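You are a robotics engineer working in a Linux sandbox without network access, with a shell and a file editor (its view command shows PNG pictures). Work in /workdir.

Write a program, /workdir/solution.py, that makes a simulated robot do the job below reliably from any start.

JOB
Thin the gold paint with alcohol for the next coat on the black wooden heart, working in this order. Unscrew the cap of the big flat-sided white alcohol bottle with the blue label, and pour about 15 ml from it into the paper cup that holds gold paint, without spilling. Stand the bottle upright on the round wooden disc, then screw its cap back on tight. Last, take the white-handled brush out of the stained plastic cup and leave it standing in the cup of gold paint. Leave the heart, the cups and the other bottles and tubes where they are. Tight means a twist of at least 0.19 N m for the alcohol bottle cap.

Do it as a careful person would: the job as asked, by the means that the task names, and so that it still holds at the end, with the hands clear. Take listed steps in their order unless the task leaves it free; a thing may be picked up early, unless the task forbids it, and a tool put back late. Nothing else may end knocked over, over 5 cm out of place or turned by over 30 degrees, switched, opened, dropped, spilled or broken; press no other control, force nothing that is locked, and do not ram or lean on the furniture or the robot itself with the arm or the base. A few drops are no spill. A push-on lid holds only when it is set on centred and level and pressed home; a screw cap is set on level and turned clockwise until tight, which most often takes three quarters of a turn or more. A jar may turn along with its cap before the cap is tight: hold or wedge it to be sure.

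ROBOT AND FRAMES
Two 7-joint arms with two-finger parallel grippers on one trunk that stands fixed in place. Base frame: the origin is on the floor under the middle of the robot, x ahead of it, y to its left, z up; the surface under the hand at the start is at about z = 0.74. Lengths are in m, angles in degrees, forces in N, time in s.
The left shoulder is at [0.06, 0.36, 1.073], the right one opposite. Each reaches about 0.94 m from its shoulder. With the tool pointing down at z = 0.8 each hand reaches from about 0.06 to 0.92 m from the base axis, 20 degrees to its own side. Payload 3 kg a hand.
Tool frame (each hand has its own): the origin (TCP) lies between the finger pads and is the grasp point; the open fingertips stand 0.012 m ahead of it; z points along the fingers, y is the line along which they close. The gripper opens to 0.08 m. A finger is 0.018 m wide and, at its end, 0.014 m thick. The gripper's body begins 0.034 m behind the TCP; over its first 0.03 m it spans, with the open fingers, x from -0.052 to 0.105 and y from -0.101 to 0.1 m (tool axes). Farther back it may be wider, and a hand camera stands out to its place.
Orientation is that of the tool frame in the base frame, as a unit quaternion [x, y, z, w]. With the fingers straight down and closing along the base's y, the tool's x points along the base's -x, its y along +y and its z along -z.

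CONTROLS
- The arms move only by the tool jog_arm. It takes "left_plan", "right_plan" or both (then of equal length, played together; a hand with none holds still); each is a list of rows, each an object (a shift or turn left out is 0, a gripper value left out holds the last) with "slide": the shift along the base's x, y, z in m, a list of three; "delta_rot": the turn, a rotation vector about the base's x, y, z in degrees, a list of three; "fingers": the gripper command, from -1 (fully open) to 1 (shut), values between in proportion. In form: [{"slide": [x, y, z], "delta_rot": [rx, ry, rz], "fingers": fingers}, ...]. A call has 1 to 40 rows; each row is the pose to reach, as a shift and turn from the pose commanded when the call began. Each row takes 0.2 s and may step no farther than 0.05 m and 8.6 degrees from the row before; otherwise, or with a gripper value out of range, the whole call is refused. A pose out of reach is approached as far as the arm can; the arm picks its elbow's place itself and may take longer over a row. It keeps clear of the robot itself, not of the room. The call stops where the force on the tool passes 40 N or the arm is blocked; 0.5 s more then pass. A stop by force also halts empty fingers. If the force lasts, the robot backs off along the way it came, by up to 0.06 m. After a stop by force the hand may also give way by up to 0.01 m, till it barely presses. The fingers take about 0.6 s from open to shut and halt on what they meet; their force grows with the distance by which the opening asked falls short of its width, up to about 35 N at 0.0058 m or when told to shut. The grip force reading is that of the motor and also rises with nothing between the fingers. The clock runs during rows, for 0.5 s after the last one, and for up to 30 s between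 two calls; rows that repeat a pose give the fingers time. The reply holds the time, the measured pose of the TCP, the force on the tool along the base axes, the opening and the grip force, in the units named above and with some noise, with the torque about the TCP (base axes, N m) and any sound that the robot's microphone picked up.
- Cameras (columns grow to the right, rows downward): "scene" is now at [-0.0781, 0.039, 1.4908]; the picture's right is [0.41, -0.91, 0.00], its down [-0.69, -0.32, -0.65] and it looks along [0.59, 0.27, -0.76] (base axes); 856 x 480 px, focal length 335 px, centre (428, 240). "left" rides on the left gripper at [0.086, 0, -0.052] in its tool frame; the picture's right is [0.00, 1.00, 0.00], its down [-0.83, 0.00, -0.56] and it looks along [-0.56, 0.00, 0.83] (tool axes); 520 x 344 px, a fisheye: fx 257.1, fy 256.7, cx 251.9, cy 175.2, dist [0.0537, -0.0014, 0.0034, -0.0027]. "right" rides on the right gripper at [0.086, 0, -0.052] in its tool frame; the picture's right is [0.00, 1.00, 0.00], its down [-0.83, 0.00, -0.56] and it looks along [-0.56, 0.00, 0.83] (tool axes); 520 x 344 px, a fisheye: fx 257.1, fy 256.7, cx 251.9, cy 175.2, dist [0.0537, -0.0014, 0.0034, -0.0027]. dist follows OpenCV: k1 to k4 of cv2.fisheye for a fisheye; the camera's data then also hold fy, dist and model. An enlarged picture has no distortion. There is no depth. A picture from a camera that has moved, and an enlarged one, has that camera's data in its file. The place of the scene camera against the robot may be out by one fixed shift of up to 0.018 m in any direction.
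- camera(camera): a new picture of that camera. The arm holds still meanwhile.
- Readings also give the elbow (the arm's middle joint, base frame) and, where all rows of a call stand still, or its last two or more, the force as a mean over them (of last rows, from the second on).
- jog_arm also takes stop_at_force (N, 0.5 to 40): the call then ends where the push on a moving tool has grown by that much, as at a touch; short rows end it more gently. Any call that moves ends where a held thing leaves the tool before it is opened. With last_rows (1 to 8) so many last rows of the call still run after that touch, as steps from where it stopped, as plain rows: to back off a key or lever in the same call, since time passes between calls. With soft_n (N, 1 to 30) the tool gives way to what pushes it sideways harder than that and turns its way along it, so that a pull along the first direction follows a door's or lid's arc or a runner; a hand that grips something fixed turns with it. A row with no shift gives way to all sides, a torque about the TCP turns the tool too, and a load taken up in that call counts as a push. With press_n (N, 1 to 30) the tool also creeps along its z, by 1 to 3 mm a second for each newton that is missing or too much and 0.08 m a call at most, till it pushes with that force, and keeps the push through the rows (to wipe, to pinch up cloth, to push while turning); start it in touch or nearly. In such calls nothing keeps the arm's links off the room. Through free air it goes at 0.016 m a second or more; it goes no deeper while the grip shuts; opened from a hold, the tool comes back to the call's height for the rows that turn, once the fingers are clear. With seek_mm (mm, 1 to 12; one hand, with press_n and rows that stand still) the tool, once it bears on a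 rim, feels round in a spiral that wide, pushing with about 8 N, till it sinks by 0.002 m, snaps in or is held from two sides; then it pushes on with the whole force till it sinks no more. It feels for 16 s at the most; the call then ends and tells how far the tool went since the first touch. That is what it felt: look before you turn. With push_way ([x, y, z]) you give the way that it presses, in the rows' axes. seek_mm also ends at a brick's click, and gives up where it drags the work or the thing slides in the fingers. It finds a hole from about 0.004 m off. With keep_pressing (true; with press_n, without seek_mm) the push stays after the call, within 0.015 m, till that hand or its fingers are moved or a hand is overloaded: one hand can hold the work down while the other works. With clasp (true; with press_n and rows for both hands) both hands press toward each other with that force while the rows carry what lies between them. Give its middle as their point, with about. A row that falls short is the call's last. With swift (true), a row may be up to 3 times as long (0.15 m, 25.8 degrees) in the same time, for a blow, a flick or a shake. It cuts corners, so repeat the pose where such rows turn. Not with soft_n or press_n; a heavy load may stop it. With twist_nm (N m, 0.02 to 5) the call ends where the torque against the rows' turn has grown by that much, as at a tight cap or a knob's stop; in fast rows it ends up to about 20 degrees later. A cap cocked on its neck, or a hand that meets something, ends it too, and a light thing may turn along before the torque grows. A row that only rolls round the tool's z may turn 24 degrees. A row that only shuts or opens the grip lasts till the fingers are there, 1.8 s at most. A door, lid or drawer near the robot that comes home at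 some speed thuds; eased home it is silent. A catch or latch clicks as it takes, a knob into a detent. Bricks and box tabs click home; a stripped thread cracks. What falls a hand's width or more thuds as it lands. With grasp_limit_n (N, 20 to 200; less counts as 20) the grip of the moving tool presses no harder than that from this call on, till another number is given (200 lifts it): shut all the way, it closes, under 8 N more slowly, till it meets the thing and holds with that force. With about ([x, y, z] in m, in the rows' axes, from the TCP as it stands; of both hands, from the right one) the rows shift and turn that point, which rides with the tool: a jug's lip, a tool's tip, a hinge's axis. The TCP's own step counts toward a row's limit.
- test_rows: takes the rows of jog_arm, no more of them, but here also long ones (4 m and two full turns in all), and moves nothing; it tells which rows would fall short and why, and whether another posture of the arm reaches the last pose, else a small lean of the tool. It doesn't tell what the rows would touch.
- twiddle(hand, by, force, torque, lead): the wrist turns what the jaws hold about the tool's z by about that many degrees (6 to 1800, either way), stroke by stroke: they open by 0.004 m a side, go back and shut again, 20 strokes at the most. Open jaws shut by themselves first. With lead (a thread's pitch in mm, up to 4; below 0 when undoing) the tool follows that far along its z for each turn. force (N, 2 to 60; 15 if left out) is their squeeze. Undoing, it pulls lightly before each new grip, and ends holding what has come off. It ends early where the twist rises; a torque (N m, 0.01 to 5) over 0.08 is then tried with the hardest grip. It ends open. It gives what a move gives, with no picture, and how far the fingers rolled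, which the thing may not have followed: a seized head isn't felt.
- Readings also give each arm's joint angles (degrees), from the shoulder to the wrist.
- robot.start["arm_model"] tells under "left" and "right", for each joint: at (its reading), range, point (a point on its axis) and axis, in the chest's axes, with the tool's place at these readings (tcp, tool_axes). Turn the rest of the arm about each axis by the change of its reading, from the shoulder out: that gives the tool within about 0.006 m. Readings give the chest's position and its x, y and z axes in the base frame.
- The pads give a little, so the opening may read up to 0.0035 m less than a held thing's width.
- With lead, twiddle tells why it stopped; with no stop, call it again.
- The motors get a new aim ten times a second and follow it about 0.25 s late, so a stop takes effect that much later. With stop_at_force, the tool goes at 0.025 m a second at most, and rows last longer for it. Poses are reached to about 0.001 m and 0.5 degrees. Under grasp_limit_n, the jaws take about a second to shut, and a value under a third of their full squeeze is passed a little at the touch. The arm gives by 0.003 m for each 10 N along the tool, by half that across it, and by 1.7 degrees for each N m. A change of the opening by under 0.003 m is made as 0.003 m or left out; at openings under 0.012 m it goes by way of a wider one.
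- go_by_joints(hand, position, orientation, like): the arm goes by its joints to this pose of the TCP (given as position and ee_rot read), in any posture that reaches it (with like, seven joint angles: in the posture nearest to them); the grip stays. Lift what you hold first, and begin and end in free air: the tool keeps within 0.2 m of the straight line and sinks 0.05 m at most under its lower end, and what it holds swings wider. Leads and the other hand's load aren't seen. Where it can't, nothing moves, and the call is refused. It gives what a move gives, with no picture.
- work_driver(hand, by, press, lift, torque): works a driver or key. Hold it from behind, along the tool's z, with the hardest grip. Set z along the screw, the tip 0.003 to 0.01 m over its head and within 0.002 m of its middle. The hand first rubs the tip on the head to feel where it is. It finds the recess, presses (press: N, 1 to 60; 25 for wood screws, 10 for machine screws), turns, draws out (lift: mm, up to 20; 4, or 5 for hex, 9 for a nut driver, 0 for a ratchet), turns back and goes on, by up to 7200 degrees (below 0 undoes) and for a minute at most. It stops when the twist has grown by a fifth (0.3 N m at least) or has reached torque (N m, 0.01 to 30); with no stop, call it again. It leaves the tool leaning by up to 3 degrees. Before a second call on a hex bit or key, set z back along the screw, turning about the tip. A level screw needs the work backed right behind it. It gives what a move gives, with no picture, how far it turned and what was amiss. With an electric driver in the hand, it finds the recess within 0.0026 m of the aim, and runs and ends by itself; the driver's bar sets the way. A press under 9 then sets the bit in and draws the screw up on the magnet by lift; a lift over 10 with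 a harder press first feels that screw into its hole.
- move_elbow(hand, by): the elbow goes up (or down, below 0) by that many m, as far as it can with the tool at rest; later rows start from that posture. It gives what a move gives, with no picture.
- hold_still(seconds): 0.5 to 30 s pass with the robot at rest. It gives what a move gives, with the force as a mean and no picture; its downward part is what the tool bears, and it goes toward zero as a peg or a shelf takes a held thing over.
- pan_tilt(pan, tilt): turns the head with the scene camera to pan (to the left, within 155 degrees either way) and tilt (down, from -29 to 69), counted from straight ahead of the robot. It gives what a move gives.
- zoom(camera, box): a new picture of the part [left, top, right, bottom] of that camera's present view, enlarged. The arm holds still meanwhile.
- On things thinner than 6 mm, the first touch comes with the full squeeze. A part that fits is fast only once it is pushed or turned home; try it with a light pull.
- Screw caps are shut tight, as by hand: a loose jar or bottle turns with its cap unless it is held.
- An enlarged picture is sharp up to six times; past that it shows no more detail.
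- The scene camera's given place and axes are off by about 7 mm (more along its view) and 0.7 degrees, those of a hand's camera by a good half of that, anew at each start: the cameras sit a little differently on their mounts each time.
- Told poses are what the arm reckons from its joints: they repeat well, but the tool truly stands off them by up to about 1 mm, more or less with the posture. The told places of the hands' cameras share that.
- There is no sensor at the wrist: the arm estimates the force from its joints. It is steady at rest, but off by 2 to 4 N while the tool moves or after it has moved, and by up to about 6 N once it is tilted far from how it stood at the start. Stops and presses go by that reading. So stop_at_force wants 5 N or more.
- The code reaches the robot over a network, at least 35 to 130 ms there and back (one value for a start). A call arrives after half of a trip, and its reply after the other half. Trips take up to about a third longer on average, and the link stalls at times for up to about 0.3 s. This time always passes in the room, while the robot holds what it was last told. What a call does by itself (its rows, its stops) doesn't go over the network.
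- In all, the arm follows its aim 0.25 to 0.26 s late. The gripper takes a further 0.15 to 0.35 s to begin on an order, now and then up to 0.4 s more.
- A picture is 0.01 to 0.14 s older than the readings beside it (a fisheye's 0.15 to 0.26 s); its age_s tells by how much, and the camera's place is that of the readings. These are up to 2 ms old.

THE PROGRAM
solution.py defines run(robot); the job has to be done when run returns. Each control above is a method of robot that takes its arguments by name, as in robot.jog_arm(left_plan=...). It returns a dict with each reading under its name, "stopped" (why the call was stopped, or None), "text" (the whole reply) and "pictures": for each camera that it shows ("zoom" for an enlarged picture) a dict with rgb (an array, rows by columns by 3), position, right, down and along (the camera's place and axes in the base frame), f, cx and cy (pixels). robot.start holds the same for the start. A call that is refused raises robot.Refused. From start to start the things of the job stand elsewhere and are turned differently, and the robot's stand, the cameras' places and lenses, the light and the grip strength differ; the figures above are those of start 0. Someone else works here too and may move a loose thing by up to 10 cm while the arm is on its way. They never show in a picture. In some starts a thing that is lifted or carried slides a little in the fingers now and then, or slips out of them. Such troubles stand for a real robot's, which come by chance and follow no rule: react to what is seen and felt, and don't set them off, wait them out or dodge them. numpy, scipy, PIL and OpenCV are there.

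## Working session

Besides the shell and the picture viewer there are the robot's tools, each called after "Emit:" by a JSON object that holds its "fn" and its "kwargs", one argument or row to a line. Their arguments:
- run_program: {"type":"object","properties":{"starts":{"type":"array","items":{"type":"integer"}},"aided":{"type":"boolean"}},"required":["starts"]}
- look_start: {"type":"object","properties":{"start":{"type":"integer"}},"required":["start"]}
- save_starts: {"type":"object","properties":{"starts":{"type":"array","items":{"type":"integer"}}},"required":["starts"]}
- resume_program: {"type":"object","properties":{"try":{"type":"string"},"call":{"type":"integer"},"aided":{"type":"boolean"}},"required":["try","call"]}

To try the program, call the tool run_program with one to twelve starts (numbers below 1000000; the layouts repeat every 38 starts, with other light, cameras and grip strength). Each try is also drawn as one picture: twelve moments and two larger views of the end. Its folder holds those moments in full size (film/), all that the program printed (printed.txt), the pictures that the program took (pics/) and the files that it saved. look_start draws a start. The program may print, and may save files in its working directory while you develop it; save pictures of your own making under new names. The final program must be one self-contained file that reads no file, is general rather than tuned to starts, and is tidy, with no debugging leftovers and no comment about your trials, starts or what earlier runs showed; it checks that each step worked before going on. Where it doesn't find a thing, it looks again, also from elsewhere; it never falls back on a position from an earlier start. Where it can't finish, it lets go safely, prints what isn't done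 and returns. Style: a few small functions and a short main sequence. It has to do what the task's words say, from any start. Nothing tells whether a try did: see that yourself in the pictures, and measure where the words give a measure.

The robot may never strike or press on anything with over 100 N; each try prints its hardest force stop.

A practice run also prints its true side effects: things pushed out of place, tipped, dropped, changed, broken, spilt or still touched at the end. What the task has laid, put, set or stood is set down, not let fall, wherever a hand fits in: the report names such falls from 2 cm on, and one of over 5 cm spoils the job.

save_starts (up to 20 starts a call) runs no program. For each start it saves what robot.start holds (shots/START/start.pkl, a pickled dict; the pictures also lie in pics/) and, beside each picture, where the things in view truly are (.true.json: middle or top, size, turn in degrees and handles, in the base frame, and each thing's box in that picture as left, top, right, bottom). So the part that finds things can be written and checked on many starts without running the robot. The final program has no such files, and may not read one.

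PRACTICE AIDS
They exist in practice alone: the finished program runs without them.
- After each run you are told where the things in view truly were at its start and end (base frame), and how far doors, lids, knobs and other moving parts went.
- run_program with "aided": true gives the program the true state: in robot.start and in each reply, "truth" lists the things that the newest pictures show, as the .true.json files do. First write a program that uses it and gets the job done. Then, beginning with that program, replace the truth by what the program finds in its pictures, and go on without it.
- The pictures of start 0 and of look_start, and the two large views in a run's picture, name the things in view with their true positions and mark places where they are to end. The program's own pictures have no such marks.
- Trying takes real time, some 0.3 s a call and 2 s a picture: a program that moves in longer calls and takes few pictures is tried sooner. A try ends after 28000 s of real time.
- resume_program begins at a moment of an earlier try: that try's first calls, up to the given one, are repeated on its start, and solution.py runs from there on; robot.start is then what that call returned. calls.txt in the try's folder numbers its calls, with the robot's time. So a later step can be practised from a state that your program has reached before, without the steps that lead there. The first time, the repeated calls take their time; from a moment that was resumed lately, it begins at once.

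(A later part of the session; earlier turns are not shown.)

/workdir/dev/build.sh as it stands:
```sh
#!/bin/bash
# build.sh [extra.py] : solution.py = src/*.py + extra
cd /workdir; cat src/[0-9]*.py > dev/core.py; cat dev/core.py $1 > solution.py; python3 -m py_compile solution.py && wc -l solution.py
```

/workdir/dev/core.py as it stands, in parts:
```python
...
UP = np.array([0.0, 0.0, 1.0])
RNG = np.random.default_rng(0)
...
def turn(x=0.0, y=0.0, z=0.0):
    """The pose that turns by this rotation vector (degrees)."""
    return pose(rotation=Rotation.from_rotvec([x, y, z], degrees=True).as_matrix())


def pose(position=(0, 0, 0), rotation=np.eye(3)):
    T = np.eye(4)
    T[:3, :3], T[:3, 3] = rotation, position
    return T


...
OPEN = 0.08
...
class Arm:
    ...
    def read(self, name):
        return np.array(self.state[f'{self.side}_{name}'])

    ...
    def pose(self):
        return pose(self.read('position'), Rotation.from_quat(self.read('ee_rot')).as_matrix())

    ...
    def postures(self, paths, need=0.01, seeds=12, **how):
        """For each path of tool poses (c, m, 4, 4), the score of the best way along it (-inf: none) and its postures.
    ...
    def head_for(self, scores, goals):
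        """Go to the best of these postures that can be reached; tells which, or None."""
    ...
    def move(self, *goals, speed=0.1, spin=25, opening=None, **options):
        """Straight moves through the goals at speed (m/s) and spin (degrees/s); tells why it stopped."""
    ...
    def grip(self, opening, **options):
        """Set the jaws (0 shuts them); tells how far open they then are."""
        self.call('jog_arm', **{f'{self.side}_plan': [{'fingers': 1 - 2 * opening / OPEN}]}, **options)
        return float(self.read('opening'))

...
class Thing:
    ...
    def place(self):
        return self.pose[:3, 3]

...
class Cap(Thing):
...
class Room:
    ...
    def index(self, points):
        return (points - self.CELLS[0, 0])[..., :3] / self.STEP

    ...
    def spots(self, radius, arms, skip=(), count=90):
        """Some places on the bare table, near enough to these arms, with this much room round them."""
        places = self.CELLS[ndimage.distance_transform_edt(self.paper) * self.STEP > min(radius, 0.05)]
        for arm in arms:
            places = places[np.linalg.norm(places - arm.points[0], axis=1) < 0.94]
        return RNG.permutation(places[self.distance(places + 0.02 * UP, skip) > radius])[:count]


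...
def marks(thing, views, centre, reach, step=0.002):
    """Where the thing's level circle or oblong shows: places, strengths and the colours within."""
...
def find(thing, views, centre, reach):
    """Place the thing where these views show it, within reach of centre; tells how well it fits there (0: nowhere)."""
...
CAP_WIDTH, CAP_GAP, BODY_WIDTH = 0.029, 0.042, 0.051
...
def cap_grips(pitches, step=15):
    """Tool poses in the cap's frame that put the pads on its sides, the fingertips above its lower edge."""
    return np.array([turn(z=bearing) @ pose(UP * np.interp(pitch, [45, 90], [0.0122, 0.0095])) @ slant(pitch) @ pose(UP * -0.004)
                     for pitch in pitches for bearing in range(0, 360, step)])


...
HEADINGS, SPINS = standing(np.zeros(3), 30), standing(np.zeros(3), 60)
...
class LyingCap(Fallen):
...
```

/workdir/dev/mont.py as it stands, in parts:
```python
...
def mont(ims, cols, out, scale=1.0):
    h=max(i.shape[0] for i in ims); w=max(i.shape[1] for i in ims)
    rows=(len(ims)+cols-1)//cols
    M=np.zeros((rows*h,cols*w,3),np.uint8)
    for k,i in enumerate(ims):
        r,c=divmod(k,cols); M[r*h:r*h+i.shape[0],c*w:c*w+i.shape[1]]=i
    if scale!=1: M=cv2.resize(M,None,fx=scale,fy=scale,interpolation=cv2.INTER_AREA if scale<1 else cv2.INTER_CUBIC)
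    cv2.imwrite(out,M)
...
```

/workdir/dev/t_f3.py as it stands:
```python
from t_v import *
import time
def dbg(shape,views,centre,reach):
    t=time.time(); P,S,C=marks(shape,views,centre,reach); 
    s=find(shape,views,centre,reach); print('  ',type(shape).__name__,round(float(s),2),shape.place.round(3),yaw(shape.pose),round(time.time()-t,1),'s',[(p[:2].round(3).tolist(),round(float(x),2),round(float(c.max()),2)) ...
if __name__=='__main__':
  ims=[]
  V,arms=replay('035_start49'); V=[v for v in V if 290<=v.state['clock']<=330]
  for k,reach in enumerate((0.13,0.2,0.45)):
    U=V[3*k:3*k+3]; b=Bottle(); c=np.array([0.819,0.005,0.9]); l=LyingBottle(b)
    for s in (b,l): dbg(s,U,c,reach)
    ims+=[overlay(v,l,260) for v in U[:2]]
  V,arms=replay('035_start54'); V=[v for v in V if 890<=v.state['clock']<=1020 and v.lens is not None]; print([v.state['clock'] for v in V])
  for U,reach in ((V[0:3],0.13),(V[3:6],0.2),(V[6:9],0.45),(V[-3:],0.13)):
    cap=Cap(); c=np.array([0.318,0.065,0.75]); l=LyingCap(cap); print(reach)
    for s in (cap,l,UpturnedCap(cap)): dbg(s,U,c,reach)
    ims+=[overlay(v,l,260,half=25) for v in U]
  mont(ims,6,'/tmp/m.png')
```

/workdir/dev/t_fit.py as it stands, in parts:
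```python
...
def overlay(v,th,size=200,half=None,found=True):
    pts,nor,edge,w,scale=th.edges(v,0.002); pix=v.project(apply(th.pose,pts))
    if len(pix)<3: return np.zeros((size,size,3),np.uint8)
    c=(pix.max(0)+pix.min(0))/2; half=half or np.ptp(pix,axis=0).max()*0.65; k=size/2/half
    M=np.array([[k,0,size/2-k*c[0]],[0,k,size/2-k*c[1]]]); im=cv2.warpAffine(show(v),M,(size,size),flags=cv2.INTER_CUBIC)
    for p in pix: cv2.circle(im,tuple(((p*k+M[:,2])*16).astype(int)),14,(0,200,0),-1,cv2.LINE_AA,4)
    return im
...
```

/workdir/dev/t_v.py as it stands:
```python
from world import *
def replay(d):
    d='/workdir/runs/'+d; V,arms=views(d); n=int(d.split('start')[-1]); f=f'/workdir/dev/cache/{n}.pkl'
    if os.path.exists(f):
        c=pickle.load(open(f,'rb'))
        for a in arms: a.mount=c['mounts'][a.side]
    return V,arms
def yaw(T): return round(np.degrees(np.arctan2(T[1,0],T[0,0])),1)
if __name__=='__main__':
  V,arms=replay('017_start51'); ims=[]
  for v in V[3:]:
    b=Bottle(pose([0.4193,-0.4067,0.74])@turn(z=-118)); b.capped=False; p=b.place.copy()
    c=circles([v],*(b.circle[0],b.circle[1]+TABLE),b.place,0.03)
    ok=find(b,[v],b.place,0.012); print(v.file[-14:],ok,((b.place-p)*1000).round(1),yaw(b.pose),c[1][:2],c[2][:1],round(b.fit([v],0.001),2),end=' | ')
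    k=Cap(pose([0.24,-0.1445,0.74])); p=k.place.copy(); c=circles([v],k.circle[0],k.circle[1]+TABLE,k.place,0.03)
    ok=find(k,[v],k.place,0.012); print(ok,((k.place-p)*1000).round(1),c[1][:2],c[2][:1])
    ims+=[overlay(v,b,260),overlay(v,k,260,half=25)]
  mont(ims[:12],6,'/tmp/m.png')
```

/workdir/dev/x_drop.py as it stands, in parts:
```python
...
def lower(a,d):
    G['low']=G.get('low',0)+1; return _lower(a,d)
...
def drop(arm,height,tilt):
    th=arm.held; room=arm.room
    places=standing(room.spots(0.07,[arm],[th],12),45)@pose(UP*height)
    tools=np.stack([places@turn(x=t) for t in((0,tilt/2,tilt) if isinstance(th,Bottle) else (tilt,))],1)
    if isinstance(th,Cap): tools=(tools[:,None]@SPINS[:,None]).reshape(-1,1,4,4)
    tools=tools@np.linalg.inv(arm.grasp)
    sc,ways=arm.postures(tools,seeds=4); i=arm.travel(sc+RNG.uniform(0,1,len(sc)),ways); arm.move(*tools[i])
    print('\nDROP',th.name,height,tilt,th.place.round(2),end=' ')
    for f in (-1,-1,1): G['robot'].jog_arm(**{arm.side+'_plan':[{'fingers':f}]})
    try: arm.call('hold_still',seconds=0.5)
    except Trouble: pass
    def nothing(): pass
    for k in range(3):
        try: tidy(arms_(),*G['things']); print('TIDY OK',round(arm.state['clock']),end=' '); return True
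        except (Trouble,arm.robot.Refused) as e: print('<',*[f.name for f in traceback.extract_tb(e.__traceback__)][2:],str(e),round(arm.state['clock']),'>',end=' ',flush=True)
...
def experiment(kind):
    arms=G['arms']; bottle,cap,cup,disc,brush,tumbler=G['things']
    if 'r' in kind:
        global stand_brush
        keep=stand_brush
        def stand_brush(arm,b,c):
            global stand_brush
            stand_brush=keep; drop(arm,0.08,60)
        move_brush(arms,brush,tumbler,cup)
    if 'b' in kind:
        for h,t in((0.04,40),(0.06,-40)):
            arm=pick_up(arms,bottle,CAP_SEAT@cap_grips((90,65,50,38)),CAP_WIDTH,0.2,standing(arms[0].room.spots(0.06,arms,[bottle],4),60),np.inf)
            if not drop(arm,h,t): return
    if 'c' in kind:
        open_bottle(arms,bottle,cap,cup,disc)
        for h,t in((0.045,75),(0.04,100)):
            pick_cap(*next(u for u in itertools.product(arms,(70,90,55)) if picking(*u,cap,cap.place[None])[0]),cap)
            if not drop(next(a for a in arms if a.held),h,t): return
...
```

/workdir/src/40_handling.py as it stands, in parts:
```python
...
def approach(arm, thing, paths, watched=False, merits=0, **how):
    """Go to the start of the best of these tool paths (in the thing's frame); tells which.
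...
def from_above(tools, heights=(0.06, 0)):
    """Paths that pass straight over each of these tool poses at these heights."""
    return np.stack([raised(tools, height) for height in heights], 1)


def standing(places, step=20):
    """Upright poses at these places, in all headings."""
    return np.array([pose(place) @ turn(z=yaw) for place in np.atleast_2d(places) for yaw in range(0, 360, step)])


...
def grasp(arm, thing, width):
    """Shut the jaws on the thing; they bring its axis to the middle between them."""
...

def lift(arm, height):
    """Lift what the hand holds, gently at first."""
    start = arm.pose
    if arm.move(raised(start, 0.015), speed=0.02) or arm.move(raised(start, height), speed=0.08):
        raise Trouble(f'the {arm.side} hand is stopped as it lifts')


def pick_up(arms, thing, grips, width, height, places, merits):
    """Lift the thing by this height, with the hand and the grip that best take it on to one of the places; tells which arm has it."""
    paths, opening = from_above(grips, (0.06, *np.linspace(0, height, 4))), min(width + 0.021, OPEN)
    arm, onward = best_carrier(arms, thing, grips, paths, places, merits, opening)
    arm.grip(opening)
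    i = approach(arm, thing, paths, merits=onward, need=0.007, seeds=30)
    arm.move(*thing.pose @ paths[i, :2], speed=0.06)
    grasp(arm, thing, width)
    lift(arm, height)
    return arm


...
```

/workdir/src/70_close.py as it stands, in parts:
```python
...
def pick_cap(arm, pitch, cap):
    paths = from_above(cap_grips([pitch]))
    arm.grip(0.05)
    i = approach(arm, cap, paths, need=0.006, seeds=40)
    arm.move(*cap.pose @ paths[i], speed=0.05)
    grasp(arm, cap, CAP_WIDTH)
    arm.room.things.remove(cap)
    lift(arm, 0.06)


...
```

```bash
cd /workdir; cat dev/lg.py; grep -n "passed its limit" runs/038_start63/log.jsonl | cut -c1-80; python3 dev/lg.py 038_start63 60 123 | cut -c1-220 | head -70
```

```text
import sys,json,numpy as np
d=sys.argv[1]; a=int(sys.argv[2]) if len(sys.argv)>2 else 0; b=int(sys.argv[3]) if len(sys.argv)>3 else 9999
L=[json.loads(l) for l in open(f'/workdir/runs/{d}/log.jsonl')]
if a<0: a+=len(L)
for i,e in list(enumerate(L))[a:b]:
    r,k=e['r'],e['args']
    if 'clock' not in r: print(i,e['name'],k.get('camera',''),r.get('refused','')[:100]); continue
    s='left' if 'left_plan' in k or k.get('hand')=='left' else 'right' if 'right_plan' in k or k.get('hand')=='right' else None
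    if not s: print(i,e['name'],r['clock']); continue
    o={x:y for x,y in k.items() if x not in('left_plan','right_plan','position','orientation','like','hand')}
    pl=k.get(s+'_plan'); last=f"{len(pl)}r "+' '.join(f'{x[0]}={np.round(y,3)}' for x,y in pl[-1].items()) if pl else ''
    print(i,e['name'][:6],s[0],r['clock'],r[s+'_position'],'F',r[s+'_wrist_force'],'T',r[s+'_ft_torque'],'o',r[s+'_opening'],last,o or '',(r.get('stopped') or '')[:110])
121:{"name": "jog_arm", "wall": 631.3, "args": {"right_plan": [{"slide": [-3.715
60 jog_ar r 149.2 [0.3891, -0.0663, 0.9095] F [-0.9, 0.0, 0.7] T [0.08, -0.23, -0.01] o 0.028 8r s=[ 0. -0.  0.] d=[-0.  0. 40.]  
61 jog_ar r 150.4 [0.3891, -0.0663, 0.9095] F [-0.7, 0.0, 0.5] T [0.1, -0.25, -0.01] o 0.042 1r f=-0.05  
62 jog_ar r 152.8 [0.39, -0.066, 0.9094] F [0.5, -0.2, 1.0] T [0.04, -0.14, -0.11] o 0.042 9r s=[ 0.  0. -0.] d=[ 1.9000e-02 -1.1500e-01 -3.9928e+01]  
63 jog_ar r 154.5 [0.39, -0.0659, 0.9094] F [0.6, 0.0, 1.0] T [0.01, -0.13, -0.11] o 0.0282 1r f=1.0  
64 jog_ar r 156.7 [0.3897, -0.0655, 0.9099] F [-0.3, 0.1, 1.1] T [-0.15, -0.06, 0.03] o 0.0282 8r s=[-0.  0.  0.] d=[-0. -0. 40.]  
65 jog_ar r 157.9 [0.3898, -0.0655, 0.9099] F [0.0, 0.4, 1.0] T [-0.17, -0.05, 0.01] o 0.0422 1r f=-0.05  
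66 jog_ar r 160.3 [0.3891, -0.0665, 0.9092] F [-0.9, 0.6, 0.5] T [0.16, -0.37, -0.13] o 0.0422 9r s=[-0.    -0.001 -0.   ] d=[ 1.900e-02 -1.150e-01 -4.024e+01]  
67 jog_ar r 162.0 [0.3891, -0.0666, 0.9091] F [-0.1, 1.0, 0.9] T [0.15, -0.27, -0.1] o 0.028 1r f=1.0  
68 jog_ar r 164.2 [0.3892, -0.0665, 0.9095] F [0.3, 0.8, -0.3] T [0.04, -0.16, 0.01] o 0.028 8r s=[ 0. -0.  0.] d=[ 0. -0. 40.]  
69 jog_ar r 165.4 [0.3892, -0.0666, 0.9094] F [0.5, 1.0, -0.1] T [0.0, -0.13, 0.06] o 0.042 1r f=-0.05  
70 jog_ar r 167.8 [0.3898, -0.0665, 0.9092] F [-0.9, 1.7, -0.7] T [-0.21, -0.33, -0.07] o 0.042 9r s=[0. 0. 0.] d=[ -0.134   0.096 -39.828]  
71 jog_ar r 169.3 [0.3898, -0.0662, 0.9093] F [-0.8, 1.5, -0.6] T [-0.14, -0.27, -0.06] o 0.0282 1r f=1.0  
72 jog_ar r 171.5 [0.3894, -0.0659, 0.91] F [-0.9, -0.3, 0.4] T [0.14, -0.3, 0.04] o 0.0282 8r s=[-0.  0.  0.] d=[-0.  0. 40.]  
73 jog_ar r 172.7 [0.3894, -0.0659, 0.91] F [-0.5, -0.1, 0.3] T [0.11, -0.29, 0.04] o 0.0422 1r f=-0.05  
74 jog_ar r 175.1 [0.39, -0.0664, 0.9099] F [0.5, 0.7, -0.1] T [-0.08, -0.18, -0.05] o 0.0422 9r s=[ 0. -0.  0.] d=[-1.1500e-01 -1.9000e-02 -4.0183e+01]  
75 jog_ar r 176.8 [0.39, -0.0661, 0.9098] F [0.3, 0.9, 0.5] T [-0.1, -0.19, -0.05] o 0.0279 1r f=1.0  
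76 jog_ar r 179.0 [0.3897, -0.0655, 0.9101] F [0.2, 0.8, -0.2] T [0.14, -0.18, -0.05] o 0.0279 8r s=[-0.  0.  0.] d=[-0. -0. 40.]  
77 jog_ar r 180.2 [0.3897, -0.0655, 0.9101] F [0.0, 0.4, -0.5] T [0.17, -0.21, -0.06] o 0.0419 1r f=-0.05  
78 jog_ar r 182.6 [0.3891, -0.0662, 0.9111] F [0.1, 0.4, 0.4] T [0.0, -0.23, 0.27] o 0.0419 9r s=[-0.    -0.001  0.   ] d=[  0.327   0.173 -40.083]  
79 jog_ar r 184.3 [0.3891, -0.0663, 0.9111] F [0.1, 0.0, 0.4] T [0.03, -0.24, 0.24] o 0.0282 1r f=1.0  
80 jog_ar r 186.5 [0.3893, -0.0664, 0.9114] F [-1.2, -0.2, 0.2] T [0.1, -0.15, 0.15] o 0.0282 8r s=[ 0. -0.  0.] d=[ 0. -0. 40.]  
81 jog_ar r 187.5 [0.3893, -0.0664, 0.9114] F [-1.0, -0.2, 0.1] T [0.08, -0.15, 0.13] o 0.0422 1r f=-0.05  
82 jog_ar r 189.9 [0.3894, -0.0664, 0.9105] F [-0.3, 0.4, 0.2] T [-0.05, -0.47, -0.04] o 0.0422 9r s=[ 0.     0.    -0.001] d=[ -0.193  -0.269 -39.927]  
83 jog_ar r 191.6 [0.3894, -0.0664, 0.9105] F [-0.4, 0.3, 0.1] T [-0.06, -0.47, -0.05] o 0.028 1r f=1.0  
84 jog_ar r 193.8 [0.3893, -0.0661, 0.9108] F [-1.2, -0.1, 0.9] T [0.21, -0.29, 0.19] o 0.028 8r s=[0. 0. 0.] d=[-0. -0. 40.]  
85 jog_ar r 194.9 [0.3893, -0.0661, 0.9109] F [-0.7, 0.1, 1.0] T [0.14, -0.36, 0.18] o 0.042 1r f=-0.05  
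86 jog_ar r 197.3 [0.3903, -0.0662, 0.9113] F [-0.8, 0.3, 0.2] T [0.03, -0.06, 0.01] o 0.042 9r s=[ 0. -0.  0.] d=[-1.9000e-02  1.1500e-01 -3.9828e+01]  
87 jog_ar r 199.0 [0.3902, -0.0661, 0.9113] F [-0.7, 1.0, 0.4] T [0.0, -0.05, 0.02] o 0.0282 1r f=1.0  
88 jog_ar r 201.2 [0.39, -0.0657, 0.9114] F [-0.1, 0.1, 0.7] T [-0.06, -0.19, -0.13] o 0.0282 8r s=[-0.     0.001  0.   ] d=[-0. -0. 40.]  
89 jog_ar r 202.8 [0.39, -0.0657, 0.9114] F [0.4, -0.1, 0.8] T [-0.06, -0.16, -0.12] o 0.0422 1r f=-0.05  
90 jog_ar r 205.3 [0.3894, -0.0661, 0.9116] F [0.7, 0.7, 0.4] T [-0.09, -0.11, -0.15] o 0.0422 9r s=[-0.001 -0.     0.   ] d=[-1.9000e-02  1.1500e-01 -3.9928e+01]  
91 jog_ar r 207.0 [0.3894, -0.0661, 0.9115] F [1.0, 0.6, 0.7] T [-0.09, -0.11, -0.12] o 0.028 1r f=1.0  
92 jog_ar r 209.2 [0.3896, -0.0662, 0.9115] F [-0.2, 0.0, -0.3] T [0.14, -0.09, -0.04] o 0.028 8r s=[-0. -0.  0.] d=[-0. -0. 40.]  
93 jog_ar r 210.2 [0.3897, -0.0662, 0.9115] F [0.1, 0.2, -0.2] T [0.1, -0.07, -0.05] o 0.042 1r f=-0.05  
94 jog_ar r 212.6 [0.3888, -0.0658, 0.9126] F [-0.1, -0.1, 0.8] T [-0.07, -0.16, 0.1] o 0.042 9r s=[-0.  0.  0.] d=[ -0.077  -0.25  -40.183]  
95 jog_ar r 214.3 [0.3889, -0.0658, 0.9127] F [0.6, -0.5, 0.9] T [-0.11, -0.13, 0.15] o 0.0281 1r f=1.0  
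96 jog_ar r 216.5 [0.3891, -0.0661, 0.9127] F [-0.6, 0.4, 0.9] T [0.13, -0.13, -0.06] o 0.0281 8r s=[-0. -0.  0.] d=[-0.  0. 40.]  
97 jog_ar r 219.3 [0.3886, -0.0668, 0.9327] F [0.2, 0.7, 0.1] T [-0.04, -0.12, -0.02] o 0.0281 11r s=[0.   0.   0.02] d=[0. 0. 0.] {'stop_at_force': 9} 
98 jog_ar r 220.7 [0.3884, -0.0663, 0.9473] F [-1.4, -0.3, 0.5] T [0.05, -0.28, -0.14] o 0.0281 4r s=[0.    0.    0.015] d=[0. 0. 0.]  
99 jog_ar r 221.5 [0.3883, -0.0669, 0.9634] F [-0.1, -0.2, -0.3] T [0.17, -0.14, -0.19] o 0.0281 1r s=[ 0.    -0.001  0.015] d=[0. 0. 0.]  
100 jog_ar l 222.7 [0.4018, -0.0453, 0.8239] F [-1.0, 0.4, 2.5] T [0.17, -0.41, 0.17] o 0.0796 1r f=-1.0  
101 jog_ar l 224.4 [0.4195, -0.0162, 0.8735] F [-0.7, -0.5, 1.3] T [0.1, -0.28, 0.18] o 0.0796 6r s=[0.018 0.03  0.05 ] d=[0. 0. 0.]  
102 go_by_ l 225.9 [0.4398, 0.0497, 0.9528] F [-0.6, -1.3, 1.6] T [0.31, -0.37, 0.08] o 0.0796   
103 go_by_ l 227.7 [0.4473, 0.2706, 1.1214] F [0.2, -1.1, 1.6] T [0.09, -0.25, 0.27] o 0.0796   
104 go_by_ l 229.9 [0.3267, 0.5837, 1.2215] F [0.8, -1.1, 1.3] T [-0.03, 0.14, 0.09] o 0.0796   
105 go_by_ r 250.4 [0.3864, 0.0833, 0.9456] F [0.7, 0.2, 0.5] T [0.15, -0.14, 0.0] o 0.0281   
106 go_by_ r 252.0 [0.4259, 0.1202, 0.8149] F [0.4, -0.2, 0.8] T [0.19, -0.24, -0.19] o 0.0281   
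107 jog_ar r 253.2 [0.4256, 0.1197, 0.7937] F [0.2, 0.2, 1.6] T [0.03, -0.16, -0.13] o 0.0281 3r s=[-0.    -0.    -0.021] d=[-0.198 -0.114 -0.075]  
108 jog_ar r 258.4 [0.4256, 0.1201, 0.7543] F [-0.4, -1.3, 1.7] T [0.11, -0.07, -0.14] o 0.0281 28r s=[ 0.     0.    -0.055] d=[0. 0. 0.] {'stop_at_force': 6} stopped in row 23 (right hand): the force on the tool changed
109 jog_ar r 259.6 [0.4257, 0.1202, 0.7543] F [-0.3, -0.3, 1.6] T [0.0, -0.07, -0.18] o 0.0281 8r s=[ 0.    -0.    -0.016] d=[0. 0. 0.] {'stop_at_force': 6} stopped in row 3 (right hand): the force on the tool changed by
110 jog_ar r 260.8 [0.4257, 0.1202, 0.7543] F [-0.8, -0.4, 1.3] T [-0.03, -0.09, -0.18] o 0.0501 1r f=-0.25  
111 jog_ar r 262.6 [0.4254, 0.1198, 0.8243] F [0.0, 0.3, -1.2] T [-0.07, -0.23, -0.23] o 0.0501 6r s=[-0.    0.    0.07] d=[0. 0. 0.]  
112 go_by_ r 264.6 [0.5936, -0.2412, 1.0632] F [-0.5, -0.1, 0.3] T [0.07, -0.12, 0.01] o 0.0501   
113 go_by_ r 266.7 [0.3902, -0.4669, 1.222] F [0.4, -0.7, -0.2] T [0.14, -0.03, 0.03] o 0.0501   
114 jog_ar r 267.7 [0.3904, -0.467, 1.2215] F [-0.1, -0.6, 0.0] T [0.24, -0.11, 0.01] o 0.0501 1r f=-0.25  
115 go_by_ r 271.4 [0.5195, -0.0616, 0.9512] F [0.6, -0.9, 0.9] T [0.26, -0.19, 0.02] o 0.0501   
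116 go_by_ r 272.9 [0.4259, 0.1212, 0.8152] F [-0.4, -0.8, 0.2] T [0.14, -0.33, -0.16] o 0.0501   
117 hold_still 273.9
118 camera right 
119 zoom right 
120 jog_ar r 276.8 [0.4261, 0.1209, 0.7546] F [-0.9, 0.0, 0.2] T [0.01, -0.06, -0.11] o 0.0501 8r s=[-0.     0.001 -0.06 ] d=[0.042 0.016 0.092]  stopped in row 8 (right hand): the force on the tool passed its limit at 4
121 jog_ar r 278.7 [0.4255, 0.1223, 0.7546] F [0.5, -0.7, -0.3] T [0.09, 0.03, -0.14] o 0.0279 1r f=1.0  
122 jog_ar r 280.1 [0.4258, 0.122, 0.7697] F [-0.1, 0.3, -1.3] T [-0.17, -0.09, -0.03] o 0.0279 4r s=[0.    0.    0.015] d=[0. 0. 0.]  
```

```bash
cd /workdir; grep -c "passed its limit" runs/03[0-8]*/log.jsonl | grep -v ":0"; python3 - <<'E'
import json,glob,numpy as np
from scipy.spatial.transform import Rotation as R
for f in sorted(glob.glob('/workdir/runs/03[4-8]*/log.jsonl')):
    out=[]
    for l in open(f):
        e=json.loads(l); r,k=e['r'],e['args']
        for s in('left','right'):
            if s+'_plan' in k and 'clock' in r and r[s+'_position'][2]<0.762 and len(k[s+'_plan'])>1:
                z=R.from_quat(r[s+'_ee_rot']).as_matrix()[2,2]
                out.append(f"{'L' if 'stop_at_force' in k else 'M'}{np.degrees(np.arcsin(-z)):.0f}:{r[s+'_position'][2]:.4f}/{r[s+'_wrist_force'][2]:.0f}")
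    print(f.split('/')[-2],*out)
E
```

```text
runs/033_start98/log.jsonl:3
runs/034_start75/log.jsonl:1
runs/037_start63/log.jsonl:1
runs/038_start63/log.jsonl:1
034_start112 L46:0.7550/2 L46:0.7550/1 M55:0.7548/0
034_start40 M90:0.7539/3
034_start42 L55:0.7555/2 L55:0.7555/1 M70:0.7543/1
034_start44 L55:0.7550/0 L55:0.7550/-2 M90:0.7535/0
034_start60 L55:0.7551/1 L55:0.7551/1 M70:0.7548/-1
034_start75 L47:0.7551/0 L47:0.7551/1 M47:0.7562/1
035_start45 L47:0.7550/2 L47:0.7550/3 M89:0.7538/1
035_start48 L90:0.7540/1 L90:0.7540/2 M90:0.7533/1 L85:0.7560/1 L85:0.7560/1 M70:0.7547/1 L70:0.7570/0 L70:0.7570/0 M90:0.7532/1
035_start49
035_start52 L90:0.7536/1 L90:0.7536/1 M90:0.7536/-0
035_start53 L47:0.7553/0 L47:0.7553/0 M90:0.7530/0
035_start54 L55:0.7606/1 L55:0.7591/3 M90:0.7531/1 M90:0.7533/1 M90:0.7528/1 M90:0.7532/-0
036_start56 L47:0.7551/-0 L47:0.7550/-1 M90:0.7528/-0
036_start57 L90:0.7535/1 L90:0.7535/0 M70:0.7547/3
036_start58 L55:0.7548/1 L55:0.7547/1 M90:0.7538/0
036_start59 L55:0.7552/-0 L55:0.7552/-1 M55:0.7553/9
036_start62 L47:0.7552/4 L47:0.7552/4 M90:0.7526/-0
036_start63 L90:0.7537/2 L89:0.7537/2 M90:0.7531/1
037_start54 L89:0.7529/1 L90:0.7529/1
037_start55
037_start56 M90:0.7536/-1
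037_start57 M70:0.7548/10
037_start59 L55:0.7553/0 L55:0.7553/0 M70:0.7547/9
037_start63 L90:0.7536/2 L90:0.7536/1 M70:0.7545/0
038_start56 L90:0.7533/-1 L90:0.7531/-1 M70:0.7549/-0
038_start57 L90:0.7534/1 L90:0.7534/-0 M70:0.7554/-1
038_start62 L47:0.7553/3 L47:0.7553/2 M70:0.7543/2
038_start63 L90:0.7543/2 L90:0.7543/2 M70:0.7546/0
```

```bash
cd /workdir; cat > /tmp/e.py <<'E'
import sys; sys.path.insert(0,'/tmp'); from sub import *
sub('40_handling.py','''def lift(arm, height):''','''def grasp_from_above(arm, thing, grip, width):
    """Come down to this grip (in the thing's frame), gently at last as the fingertips may meet the table, and grasp it."""
    arm.move(*from_above(thing.pose @ grip[None], (0.06, 0.01))[0], speed=0.06)
    arm.lower(0.01)
    grasp(arm, thing, width)


def lift(arm, height):''')
sub('40_handling.py','''    arm.move(*thing.pose @ paths[i, :2], speed=0.06)
    grasp(arm, thing, width)
''','''    grasp_from_above(arm, thing, grips[i], width)
''')
sub('70_close.py','''    paths = from_above(cap_grips([pitch]))
    arm.grip(0.05)
    i = approach(arm, cap, paths, need=0.006, seeds=40)
    arm.move(*cap.pose @ paths[i], speed=0.05)
    grasp(arm, cap, CAP_WIDTH)
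''','''    grips = cap_grips([pitch])
    arm.grip(0.05)
    i = approach(arm, cap, from_above(grips), need=0.006, seeds=40)
    grasp_from_above(arm, cap, grips[i], CAP_WIDTH)
''')
E
python3 /tmp/e.py
python3 - <<'E'
p='/workdir/dev/x_drop.py'; s=open(p).read()
a=s.index("    places=standing(room.spots(0.07"); b=s.index("    print('\\nDROP'")
s=s[:a]+"""    for height in height+np.arange(0,0.06,0.012):
        places=standing(room.spots(0.07,[arm],[th],12),45)@pose(UP*height)
        tools=np.stack([places@turn(x=t) for t in((0,tilt/2,tilt) if isinstance(th,Bottle) else (tilt,))],1)
        if isinstance(th,Cap): tools=(tools[:,None]@SPINS[:,None]).reshape(-1,1,4,4)
        tools=tools@np.linalg.inv(arm.grasp)
        sc,ways=arm.postures(tools,seeds=4,opening=OPEN); i=arm.head_for(sc+RNG.uniform(0,1,len(sc)),ways[:,0])
        if i is not None: break
    arm.move(*tools[i])
"""+s[b:]
s=s.replace("((0.045,75),(0.04,100))","((0.045,70),(0.06,115))")
open(p,'w').write(s)
E
dev/build.sh dev/x_drop.py; grep -n "" runs/038_start56/calls.txt | tail -25 | cut -c1-100
```

```text
2159 solution.py
111:111 233.6 s go_by_joints
112:112 235.1 s go_by_joints
113:113 236.9 s go_by_joints
114:114 238.0 s go_by_joints
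115:115 260.0 s go_by_joints
116:116 261.6 s go_by_joints
117:117 262.5 s go_by_joints
118:118 263.6 s jog_arm
119:119 268.9 s jog_arm
120:120 270.0 s jog_arm
121:121 271.2 s jog_arm
122:122 272.9 s jog_arm
123:123 275.2 s go_by_joints
124:124 277.2 s go_by_joints
125:125 279.7 s go_by_joints
126:126 281.1 s jog_arm
127:127 283.5 s go_by_joints
128:128 284.9 s go_by_joints
129:129 285.9 s hold_still
130:130 286.0 s camera
131:131 286.1 s zoom
132:132 288.4 s jog_arm
133:133 290.1 s jog_arm
134:134 291.4 s jog_arm
135:135 292.6 s jog_arm
```

Emit:
{"fn": "run_program", "kwargs": {
  "starts": [57,62,63],
  "aided": true
}}

```text
start 57: the program crashed; ended at 516 s after 250 calls; force stops 0; side effects: alcohol bottle/cap is still touched; picture: runs/039_start57/film.png
truly, at the start (base frame, m): alcohol bottle middle [0.872, 0.204, 0.823], turned 90.0 degrees; gold paint cup middle [0.512, 0.179, 0.768], turned 50.0 degrees; round blank middle [0.255, -0.141, 0.743], turned -92.0 degrees; art brush middle [0.822, 0.133, 0.814], turned 179.0 degrees; pearl paint flip lid middle [0.557, -0.098, 0.836], turned to -0.0 degrees (shut 0.0, open 150.0); gold paint flip lid middle [0.532, -0.154, 0.836], turned to -0.0 degrees (shut 0.0, open 150.0); tote lid middle [0.525, 0.645, 0.886], turned -90.0 degrees; pearl paint cap middle [0.557, -0.098, 0.824], turned -5.0 degrees; gold paint cap middle [0.532, -0.154, 0.824], turned -1.0 degrees; texture paste tube middle [0.68, 0.189, 0.837], turned 169.0 degrees; red paint tube middle [0.623, 0.16, 0.83], turned 173.0 degrees; pearl paint bottle middle [0.557, -0.098, 0.784], turned -5.0 degrees; gold paint bottle middle [0.532, -0.154, 0.784], turned -1.0 degrees; red stir stick middle [0.577, 0.046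, 0.791], turned -20.0 degrees; portion cup middle [0.694, -0.171, 0.766], turned 161.0 degrees; tube cap middle [0.68, 0.189, 0.754], turned 169.0 degrees
truly, at the end (base frame, m): alcohol bottle middle [0.511, -0.293, 0.823], turned 100.0 degrees; gold paint cup middle [0.512, 0.179, 0.768], turned 50.0 degrees; round blank middle [0.255, -0.141, 0.743], turned -92.0 degrees; art brush middle [0.822, 0.133, 0.814], turned 179.0 degrees; alcohol bottle cap middle [0.25, 0.138, 0.808], turned 161.0 degrees; red stir stick middle [0.577, 0.046, 0.791], turned -20.0 degrees; red paint cup middle [0.585, 0.061, 0.768], turned -6.0 degrees; red paint tube middle [0.623, 0.16, 0.83], turned 173.0 degrees; tube cap middle [0.623, 0.16, 0.751], turned 173.0 degrees; pearl paint bottle middle [0.557, -0.098, 0.784], turned -5.0 degrees; tote lid middle [0.525, 0.645, 0.886], turned -90.0 degrees; gold paint cap middle [0.532, -0.154, 0.824], turned -1.0 degrees; gold paint bottle middle [0.532, -0.154, 0.784], turned -1.0 degrees; texture paste tube middle [0.68, 0.189, 0.837], turned 169.0 degrees; tube cap middle [0.68, 0.189, 0.754], turned 169.0 degrees
truly, parts that move: pearl paint flip lid turns from 0 (shut) to 150 (open) degrees: -0 at the start, -0 to -0 on the way, -0 at the end; gold paint flip lid turns from 0 (shut) to 150 (open) degrees: -0 at the start, -0 to -0 on the way, -0 at the end; box lid turns from 0 (shut) to 170 (open) degrees: -0 at the start, -0 to -0 on the way, -0 at the end
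close Bottle:0.41 
DROP cap 0.056999999999999995 70 [0.25 0.11 0.8 ] search UpturnedC:0.81 (1) t=330 -> UpturnedCap err 1 at [0.278, 0.141, 0.747] tilt 180; search LyingCap:0.62 (1) t=427 -> LyingCap err 1 at [0.394, 0.068, 0.755] tilt 90; search Cap:0.66 (1) t=501 -> Cap err 1 at [0.249, 0.138, 0.747] tilt 0; TIDY OK 501 Traceback (most recent call last):
  File "<frozen runpy>", line 203, in _run_module_as_main
  File "<frozen runpy>", line 88, in _run_code
  File "solution.py", line 2114, in run
    _run(robot)
    ~~~~^^^^^^^
  File "solution.py", line 2008, in run
    if not attempt(step, arms, things):
           ~~~~~~~^^^^^^^^^^^^^^^^^^^^
  File "solution.py", line 2158, in attempt
    experiment(kind); return False
    ~~~~~~~~~~^^^^^^
  File "solution.py", line 2152, in experiment
    if not drop(next(a for a in arms if a.held),h,t): return
           ~~~~^^^^^^^^^^^^^^^^^^^^^^^^^^^^^^^^^^^^^
  File "solution.py", line 2125, in drop
    arm.move(*tools[i])
    ~~~~~~~~^^^^^^^^^^^
  File "solution.py", line 348, in move
    shift, angle = map(np.linalg.norm, difference(poses[-1], goal))
                                       ~~~~~~~~~~^^^^^^^^^^^^^^^^^
  File "solution.py", line 54, in difference
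    rotation = Rotation.from_matrix(b[:3, :3] @ a[:3, :3].T)
                                    ~~~~~~~~~~^~~~~~~~~~~~~
ValueError: matmul: Input operand 1 has a mismatch in its core dimension 0, with gufunc signature (n?,k),(k,m?)->(n?,m?) (size 3 is different from 4)

start 62: the program ran to its end; ended at 905 s after 514 calls; force stops 0; side effects: none; picture: runs/039_start62/film.png
truly, at the start (base frame, m): alcohol bottle middle [0.946, 0.244, 0.823], turned -96.0 degrees; gold paint cup middle [0.759, 0.086, 0.768], turned -107.0 degrees; round blank middle [0.41, -0.055, 0.743], turned -148.0 degrees; art brush middle [0.822, 0.233, 0.814], turned 179.0 degrees; texture paste tube middle [0.68, 0.289, 0.837], turned 169.0 degrees; red paint tube middle [0.624, 0.26, 0.83], turned 173.0 degrees; gold paint flip lid middle [0.532, -0.054, 0.836], turned to -0.0 degrees (shut 0.0, open 150.0); gold paint cap middle [0.532, -0.054, 0.824], turned -1.0 degrees; painted heart middle [0.747, -0.157, 0.795], turned -90.0 degrees; pearl paint flip lid middle [0.557, 0.002, 0.836], turned to -0.0 degrees (shut 0.0, open 150.0); portion cup middle [0.691, -0.199, 0.766], turned 157.0 degrees; pearl paint cap middle [0.557, 0.002, 0.824], turned -5.0 degrees; portion cup middle [0.694, -0.071, 0.766], turned 161.0 degrees; tube cap middle [0.68, 0.289, 0.754], turned 169.0 degrees; tube cap middle [0.624, 0.26, 0.751], turned 173.0 degrees; silver stir stick middle [0.732, 0.204, 0.791], turned 87.0 degrees
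truly, at the end (base frame, m): alcohol bottle middle [0.54, -0.262, 0.823], turned -80.0 degrees; gold paint cup middle [0.759, 0.086, 0.768], turned -107.0 degrees; round blank middle [0.41, -0.055, 0.743], turned -148.0 degrees; art brush middle [0.822, 0.233, 0.814], turned 179.0 degrees; tote lid middle [0.525, 0.745, 0.886], turned -90.0 degrees
truly, parts that move: gold paint flip lid turns from 0 (shut) to 150 (open) degrees: -0 at the start, -0 to -0 on the way, -0 at the end; pearl paint flip lid turns from 0 (shut) to 150 (open) degrees: -0 at the start, -0 to -0 on the way, -0 at the end; box lid turns from 0 (shut) to 170 (open) degrees: -0 at the start, -0 to -0 on the way, -0 at the end; kitchen scale tare button slides from 0 (shut) to 2 (open) mm: -0 at the start, -0 to -0 on the way, -0 at the end

DROP cap 0.045 70 [0.26 0.04 0.79] search UpturnedC:0.66 (1) t=344 -> UpturnedCap err 1 at [0.324, 0.061, 0.747] tilt 180;   stopped: go_by_joints stopped (left hand): the held thing left the tool; the commanded pose is now the measured one
< regain_cap regain set_right put_away travel head_for follow call the cap has slipped out of the fingers 400 > search UpturnedC:0.71 (1) t=437 -> UpturnedCap err 1 at [0.29, 0.097, 0.747] tilt 180; search LyingCap:0.67 (2) t=551 -> LyingCap err 1 at [0.3, -0.399, 0.754] tilt 90; close LyingCap:0.44 search LyingCap:0.65 (2) t=612 -> LyingCap err 1 at [0.3, -0.399, 0.754] tilt 90; close LyingCap:0.50 search (3) t=677 < regain_cap regain set_right pick_up approach unmoved search search the cap is nowhere to be seen 677 > search LyingCap:0.68 (2) t=722 -> LyingCap err 1 at [0.3, -0.399, 0.754] tilt 90; search LyingCap:0.55 (3) t=829 -> LyingCap err 1 at [0.319, -0.231, 0.755] tilt 90; close LyingCap:0.48 search (3) t=905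 < regain_cap regain set_right pick_up approach unmoved search search the cap is nowhere to be seen 905 > Not done: unscrew the cap; pour 15 ml into the gold paint; stand the bottle on the disc; screw the cap on; stand the brush in the gold paint

start 63: the program crashed; ended at 300 s after 136 calls; force stops 0; side effects: none; picture: runs/039_start63/film.png
truly, at the start (base frame, m): alcohol bottle middle [0.929, 0.196, 0.823], turned -148.0 degrees; gold paint cup middle [0.705, -0.001, 0.768], turned -115.0 degrees; round blank middle [0.231, 0.115, 0.743], turned 162.0 degrees; art brush middle [0.822, 0.133, 0.814], turned 179.0 degrees; gold paint flip lid middle [0.532, -0.154, 0.836], turned to -0.0 degrees (shut 0.0, open 150.0); pearl paint flip lid middle [0.557, -0.098, 0.836], turned to -0.0 degrees (shut 0.0, open 150.0); gold paint cap middle [0.532, -0.154, 0.824], turned -1.0 degrees; pearl paint cap middle [0.557, -0.098, 0.824], turned -5.0 degrees; gold paint bottle middle [0.532, -0.154, 0.784], turned -1.0 degrees; pearl paint bottle middle [0.557, -0.098, 0.784], turned -5.0 degrees; portion cup middle [0.694, -0.171, 0.766], turned 161.0 degrees; red stir stick middle [0.577, 0.046, 0.791], turned -20.0 degrees; red paint tube middle [0.623, 0.16, 0.83], turned 173.0 degrees; painted heart middle [0.747, -0.257, 0.795], turned -90.0 degrees; texture paste tube middle [0.68, 0.189, 0.837], turned 169.0 degrees; portion cup middle [0.691, -0.299, 0.766], turned 157.0 degrees
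truly, at the end (base frame, m): alcohol bottle middle [0.427, -0.096, 0.823], turned -100.0 degrees; gold paint cup middle [0.705, -0.001, 0.768], turned -115.0 degrees; round blank middle [0.231, 0.115, 0.743], turned 162.0 degrees; art brush middle [0.822, 0.133, 0.814], turned 179.0 degrees; alcohol bottle cap middle [0.517, 0.139, 0.747], turned 175.0 degrees; red stir stick middle [0.577, 0.046, 0.791], turned -20.0 degrees; red paint cup middle [0.585, 0.061, 0.768], turned -6.0 degrees; red paint tube middle [0.623, 0.16, 0.83], turned 173.0 degrees; tube cap middle [0.623, 0.16, 0.751], turned 173.0 degrees; pearl paint bottle middle [0.557, -0.098, 0.784], turned -5.0 degrees; pearl paint cap middle [0.557, -0.098, 0.824], turned -5.0 degrees; texture paste tube middle [0.68, 0.189, 0.837], turned 169.0 degrees; tube cap middle [0.68, 0.189, 0.754], turned 169.0 degrees; gold paint bottle middle [0.532, -0.154, 0.784], turned -1.0 degrees; gold paint cap middle [0.532, -0.154, 0.824], turned -1.0 degrees; gold paint flip lid middle [0.532, -0.154, 0.836], turned to -0.0 degrees (shut 0.0, open 150.0)
truly, parts that move: gold paint flip lid turns from 0 (shut) to 150 (open) degrees: -0 at the start, -0 to -0 on the way, -0 at the end; pearl paint flip lid turns from 0 (shut) to 150 (open) degrees: -0 at the start, -0 to -0 on the way, -0 at the end; box lid turns from 0 (shut) to 170 (open) degrees: -0 at the start, -0 to -0 on the way, -0 at the end
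  stopped: go_by_joints stopped (right hand): the held thing left the tool; the commanded pose is now the measured one
Traceback (most recent call last):
  File "solution.py", line 2114, in run
    _run(robot)
    ~~~~^^^^^^^
  File "solution.py", line 2008, in run
    if not attempt(step, arms, things):
           ~~~~~~~^^^^^^^^^^^^^^^^^^^^
  File "solution.py", line 2158, in attempt
    experiment(kind); return False
    ~~~~~~~~~~^^^^^^
  File "solution.py", line 2152, in experiment
    if not drop(next(a for a in arms if a.held),h,t): return
           ~~~~^^^^^^^^^^^^^^^^^^^^^^^^^^^^^^^^^^^^^
  File "solution.py", line 2123, in drop
    sc,ways=arm.postures(tools,seeds=4,opening=OPEN); i=arm.head_for(sc+RNG.uniform(0,1,len(sc)),ways[:,0])
                                                        ~~~~~~~~~~~~^^^^^^^^^^^^^^^^^^^^^^^^^^^^^^^^^^^^^^^
  File "solution.py", line 333, in head_for
    self.follow(route, upright)
    ~~~~~~~~~~~^^^^^^^^^^^^^^^^
  File "solution.py", line 320, in follow
    reply = self.call('go_by_joints', hand=self.side, position=tools[at, :3, 3].tolist(),
  File "solution.py", line 305, in call
    raise Trouble(f'the {thing.name} has slipped out of the fingers')
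<run_path>.Trouble: the cap has slipped out of the fingers
```

```bash
cd /workdir; dev/build.sh >/dev/null; cat > dev/t_f9.py <<'E'
from t_f3 import *
V,arms=replay('039_start62'); V=[v for v in V if 480<=v.state['clock']]
class R: bare=staticmethod(lambda p:True)
for v in V: v.arm.room=R
cap=Cap(); ims=[]
ts=sorted({round(v.state['clock']) for v in V}); grp=[]
l=LyingCap(cap)
for t in ts:
    U=[v for v in V if round(v.state['clock'])==t]; c=np.array([0.3,-0.399,0.75] if t<760 else [0.319,-0.231,0.75])
    if np.linalg.norm(U[0].eye-c)<0.2:
        print('close',t,end=''); dbg(l,U,c,0.012); ims+=[overlay(U[1],l,195,half=130)]; grp=[]
    else:
        grp+=U
        if len(grp)==6:
            l2=copy.deepcopy(l); print(t,end=''); P,S,C=marks(l,grp,c,0.13); k=np.flatnonzero(np.linalg.norm((P-c)[:,:2],axis=1)<0.012); print(' true marks',k,S[k].round(2),C[k].max(1).round(2),((P[k]-c)[:,:2]*1000).round(),'best',S[0].round(2),end=''); r=find(l,grp,c,0.13); print(' ->',round(r,2),l.place.round(3),yaw(l.pose),np.round(l.way,2))
            ims+=[overlay(v,l,195,half=40) for v in grp[1:4:2]]; grp=[]
mont(ims[:32],8,'/tmp/m.png')
E
/tmp/py t_f9.py | cut -c1-220
```

```text
528 true marks [14] [0.32] [1.08] [[-4. -2.]] best 0.4 -> 0 [0. 0. 0.] 0.0 0
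544 true marks [1 3] [0.44 0.43] [1.13 0.63] [[-4. -2.]
 [ 8.  8.]] best 0.45 -> 0.68 [ 0.299 -0.398  0.74 ] -146.8 [-0.18 -0.12  0.  ]
close 565   LyingCap 0.49 [ 0.305 -0.4    0.74 ] -67.0 0.4 s []
583 true marks [24] [0.24] [0.96] [[-2. -2.]] best 0.39 -> 0.54 [ 0.3   -0.399  0.74 ] -149.0 [-0.47 -0.29  0.  ]
606 true marks [0 9] [0.45 0.4 ] [1.14 0.68] [[-2. -2.]
 [ 8.  8.]] best 0.45 -> 0.65 [ 0.299 -0.398  0.74 ] -150.2 [-0.57 -0.35  0.  ]
close 620   LyingCap 0.5 [ 0.305 -0.398  0.74 ] 145.7 0.4 s []
636 true marks [] [] [] [] best 0.41 -> 0 [ 0.305 -0.398  0.74 ] 145.7 [-0.67 -0.28  0.  ]
654 true marks [0 1] [0.46 0.45] [0.61 1.14] [[ 8.  8.]
 [-4. -2.]] best 0.46 -> 0.67 [ 0.299 -0.399  0.74 ] -147.1 [-0.91 -0.43  0.  ]
670 true marks [16] [0.31] [1.12] [[0. 0.]] best 0.43 -> 0.65 [ 0.299 -0.398  0.74 ] -148.2 [-0.93 -0.44  0.  ]
695 true marks [14 19] [0.36 0.34] [0.53 1.04] [[ 6. 10.]
 [-4. -2.]] best 0.43 -> 0 [ 0.299 -0.398  0.74 ] -148.2 [-0.93 -0.44  0.  ]
715 true marks [1 7] [0.45 0.4 ] [1.14 0.68] [[-2. -2.]
 [ 8.  8.]] best 0.45 -> 0.68 [ 0.299 -0.398  0.74 ] -150.9 [-1.03 -0.5   0.  ]
close 734   LyingCap 0.5 [ 0.303 -0.4    0.74 ] 144.7 0.4 s []
780 true marks [31] [0.24] [0.97] [[-2. -8.]] best 0.48 -> 0 [ 0.303 -0.4    0.74 ] 144.7 [-1.14 -0.42  0.  ]
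802 true marks [18] [0.31] [0.69] [[ 8. -8.]] best 0.39 -> 0 [ 0.303 -0.4    0.74 ] 144.7 [-1.14 -0.42  0.  ]
820 true marks [0] [0.45] [1.12] [[-4.  0.]] best 0.45 -> 0.55 [ 0.319 -0.231  0.74 ] 150.8 [-1.11 -0.44  0.  ]
close 845   LyingCap 0.48 [ 0.32  -0.234  0.74 ] -94.7 0.4 s []
858 true marks [27] [0.26] [1.03] [[-6. -8.]] best 0.4 -> 0 [ 0.32  -0.234  0.74 ] -94.7 [-1.11 -0.36  0.  ]
881 true marks [] [] [] [] best 0.39 -> 0 [ 0.32  -0.234  0.74 ] -94.7 [-1.11 -0.36  0.  ]
898 true marks [0 3] [0.45 0.34] [1.1  0.83] [[-4.  2.]
 [ 8. -4.]] best 0.45 -> 0.55 [ 0.319 -0.231  0.74 ] 152.2 [-1.11 -0.36  0.  ]
```

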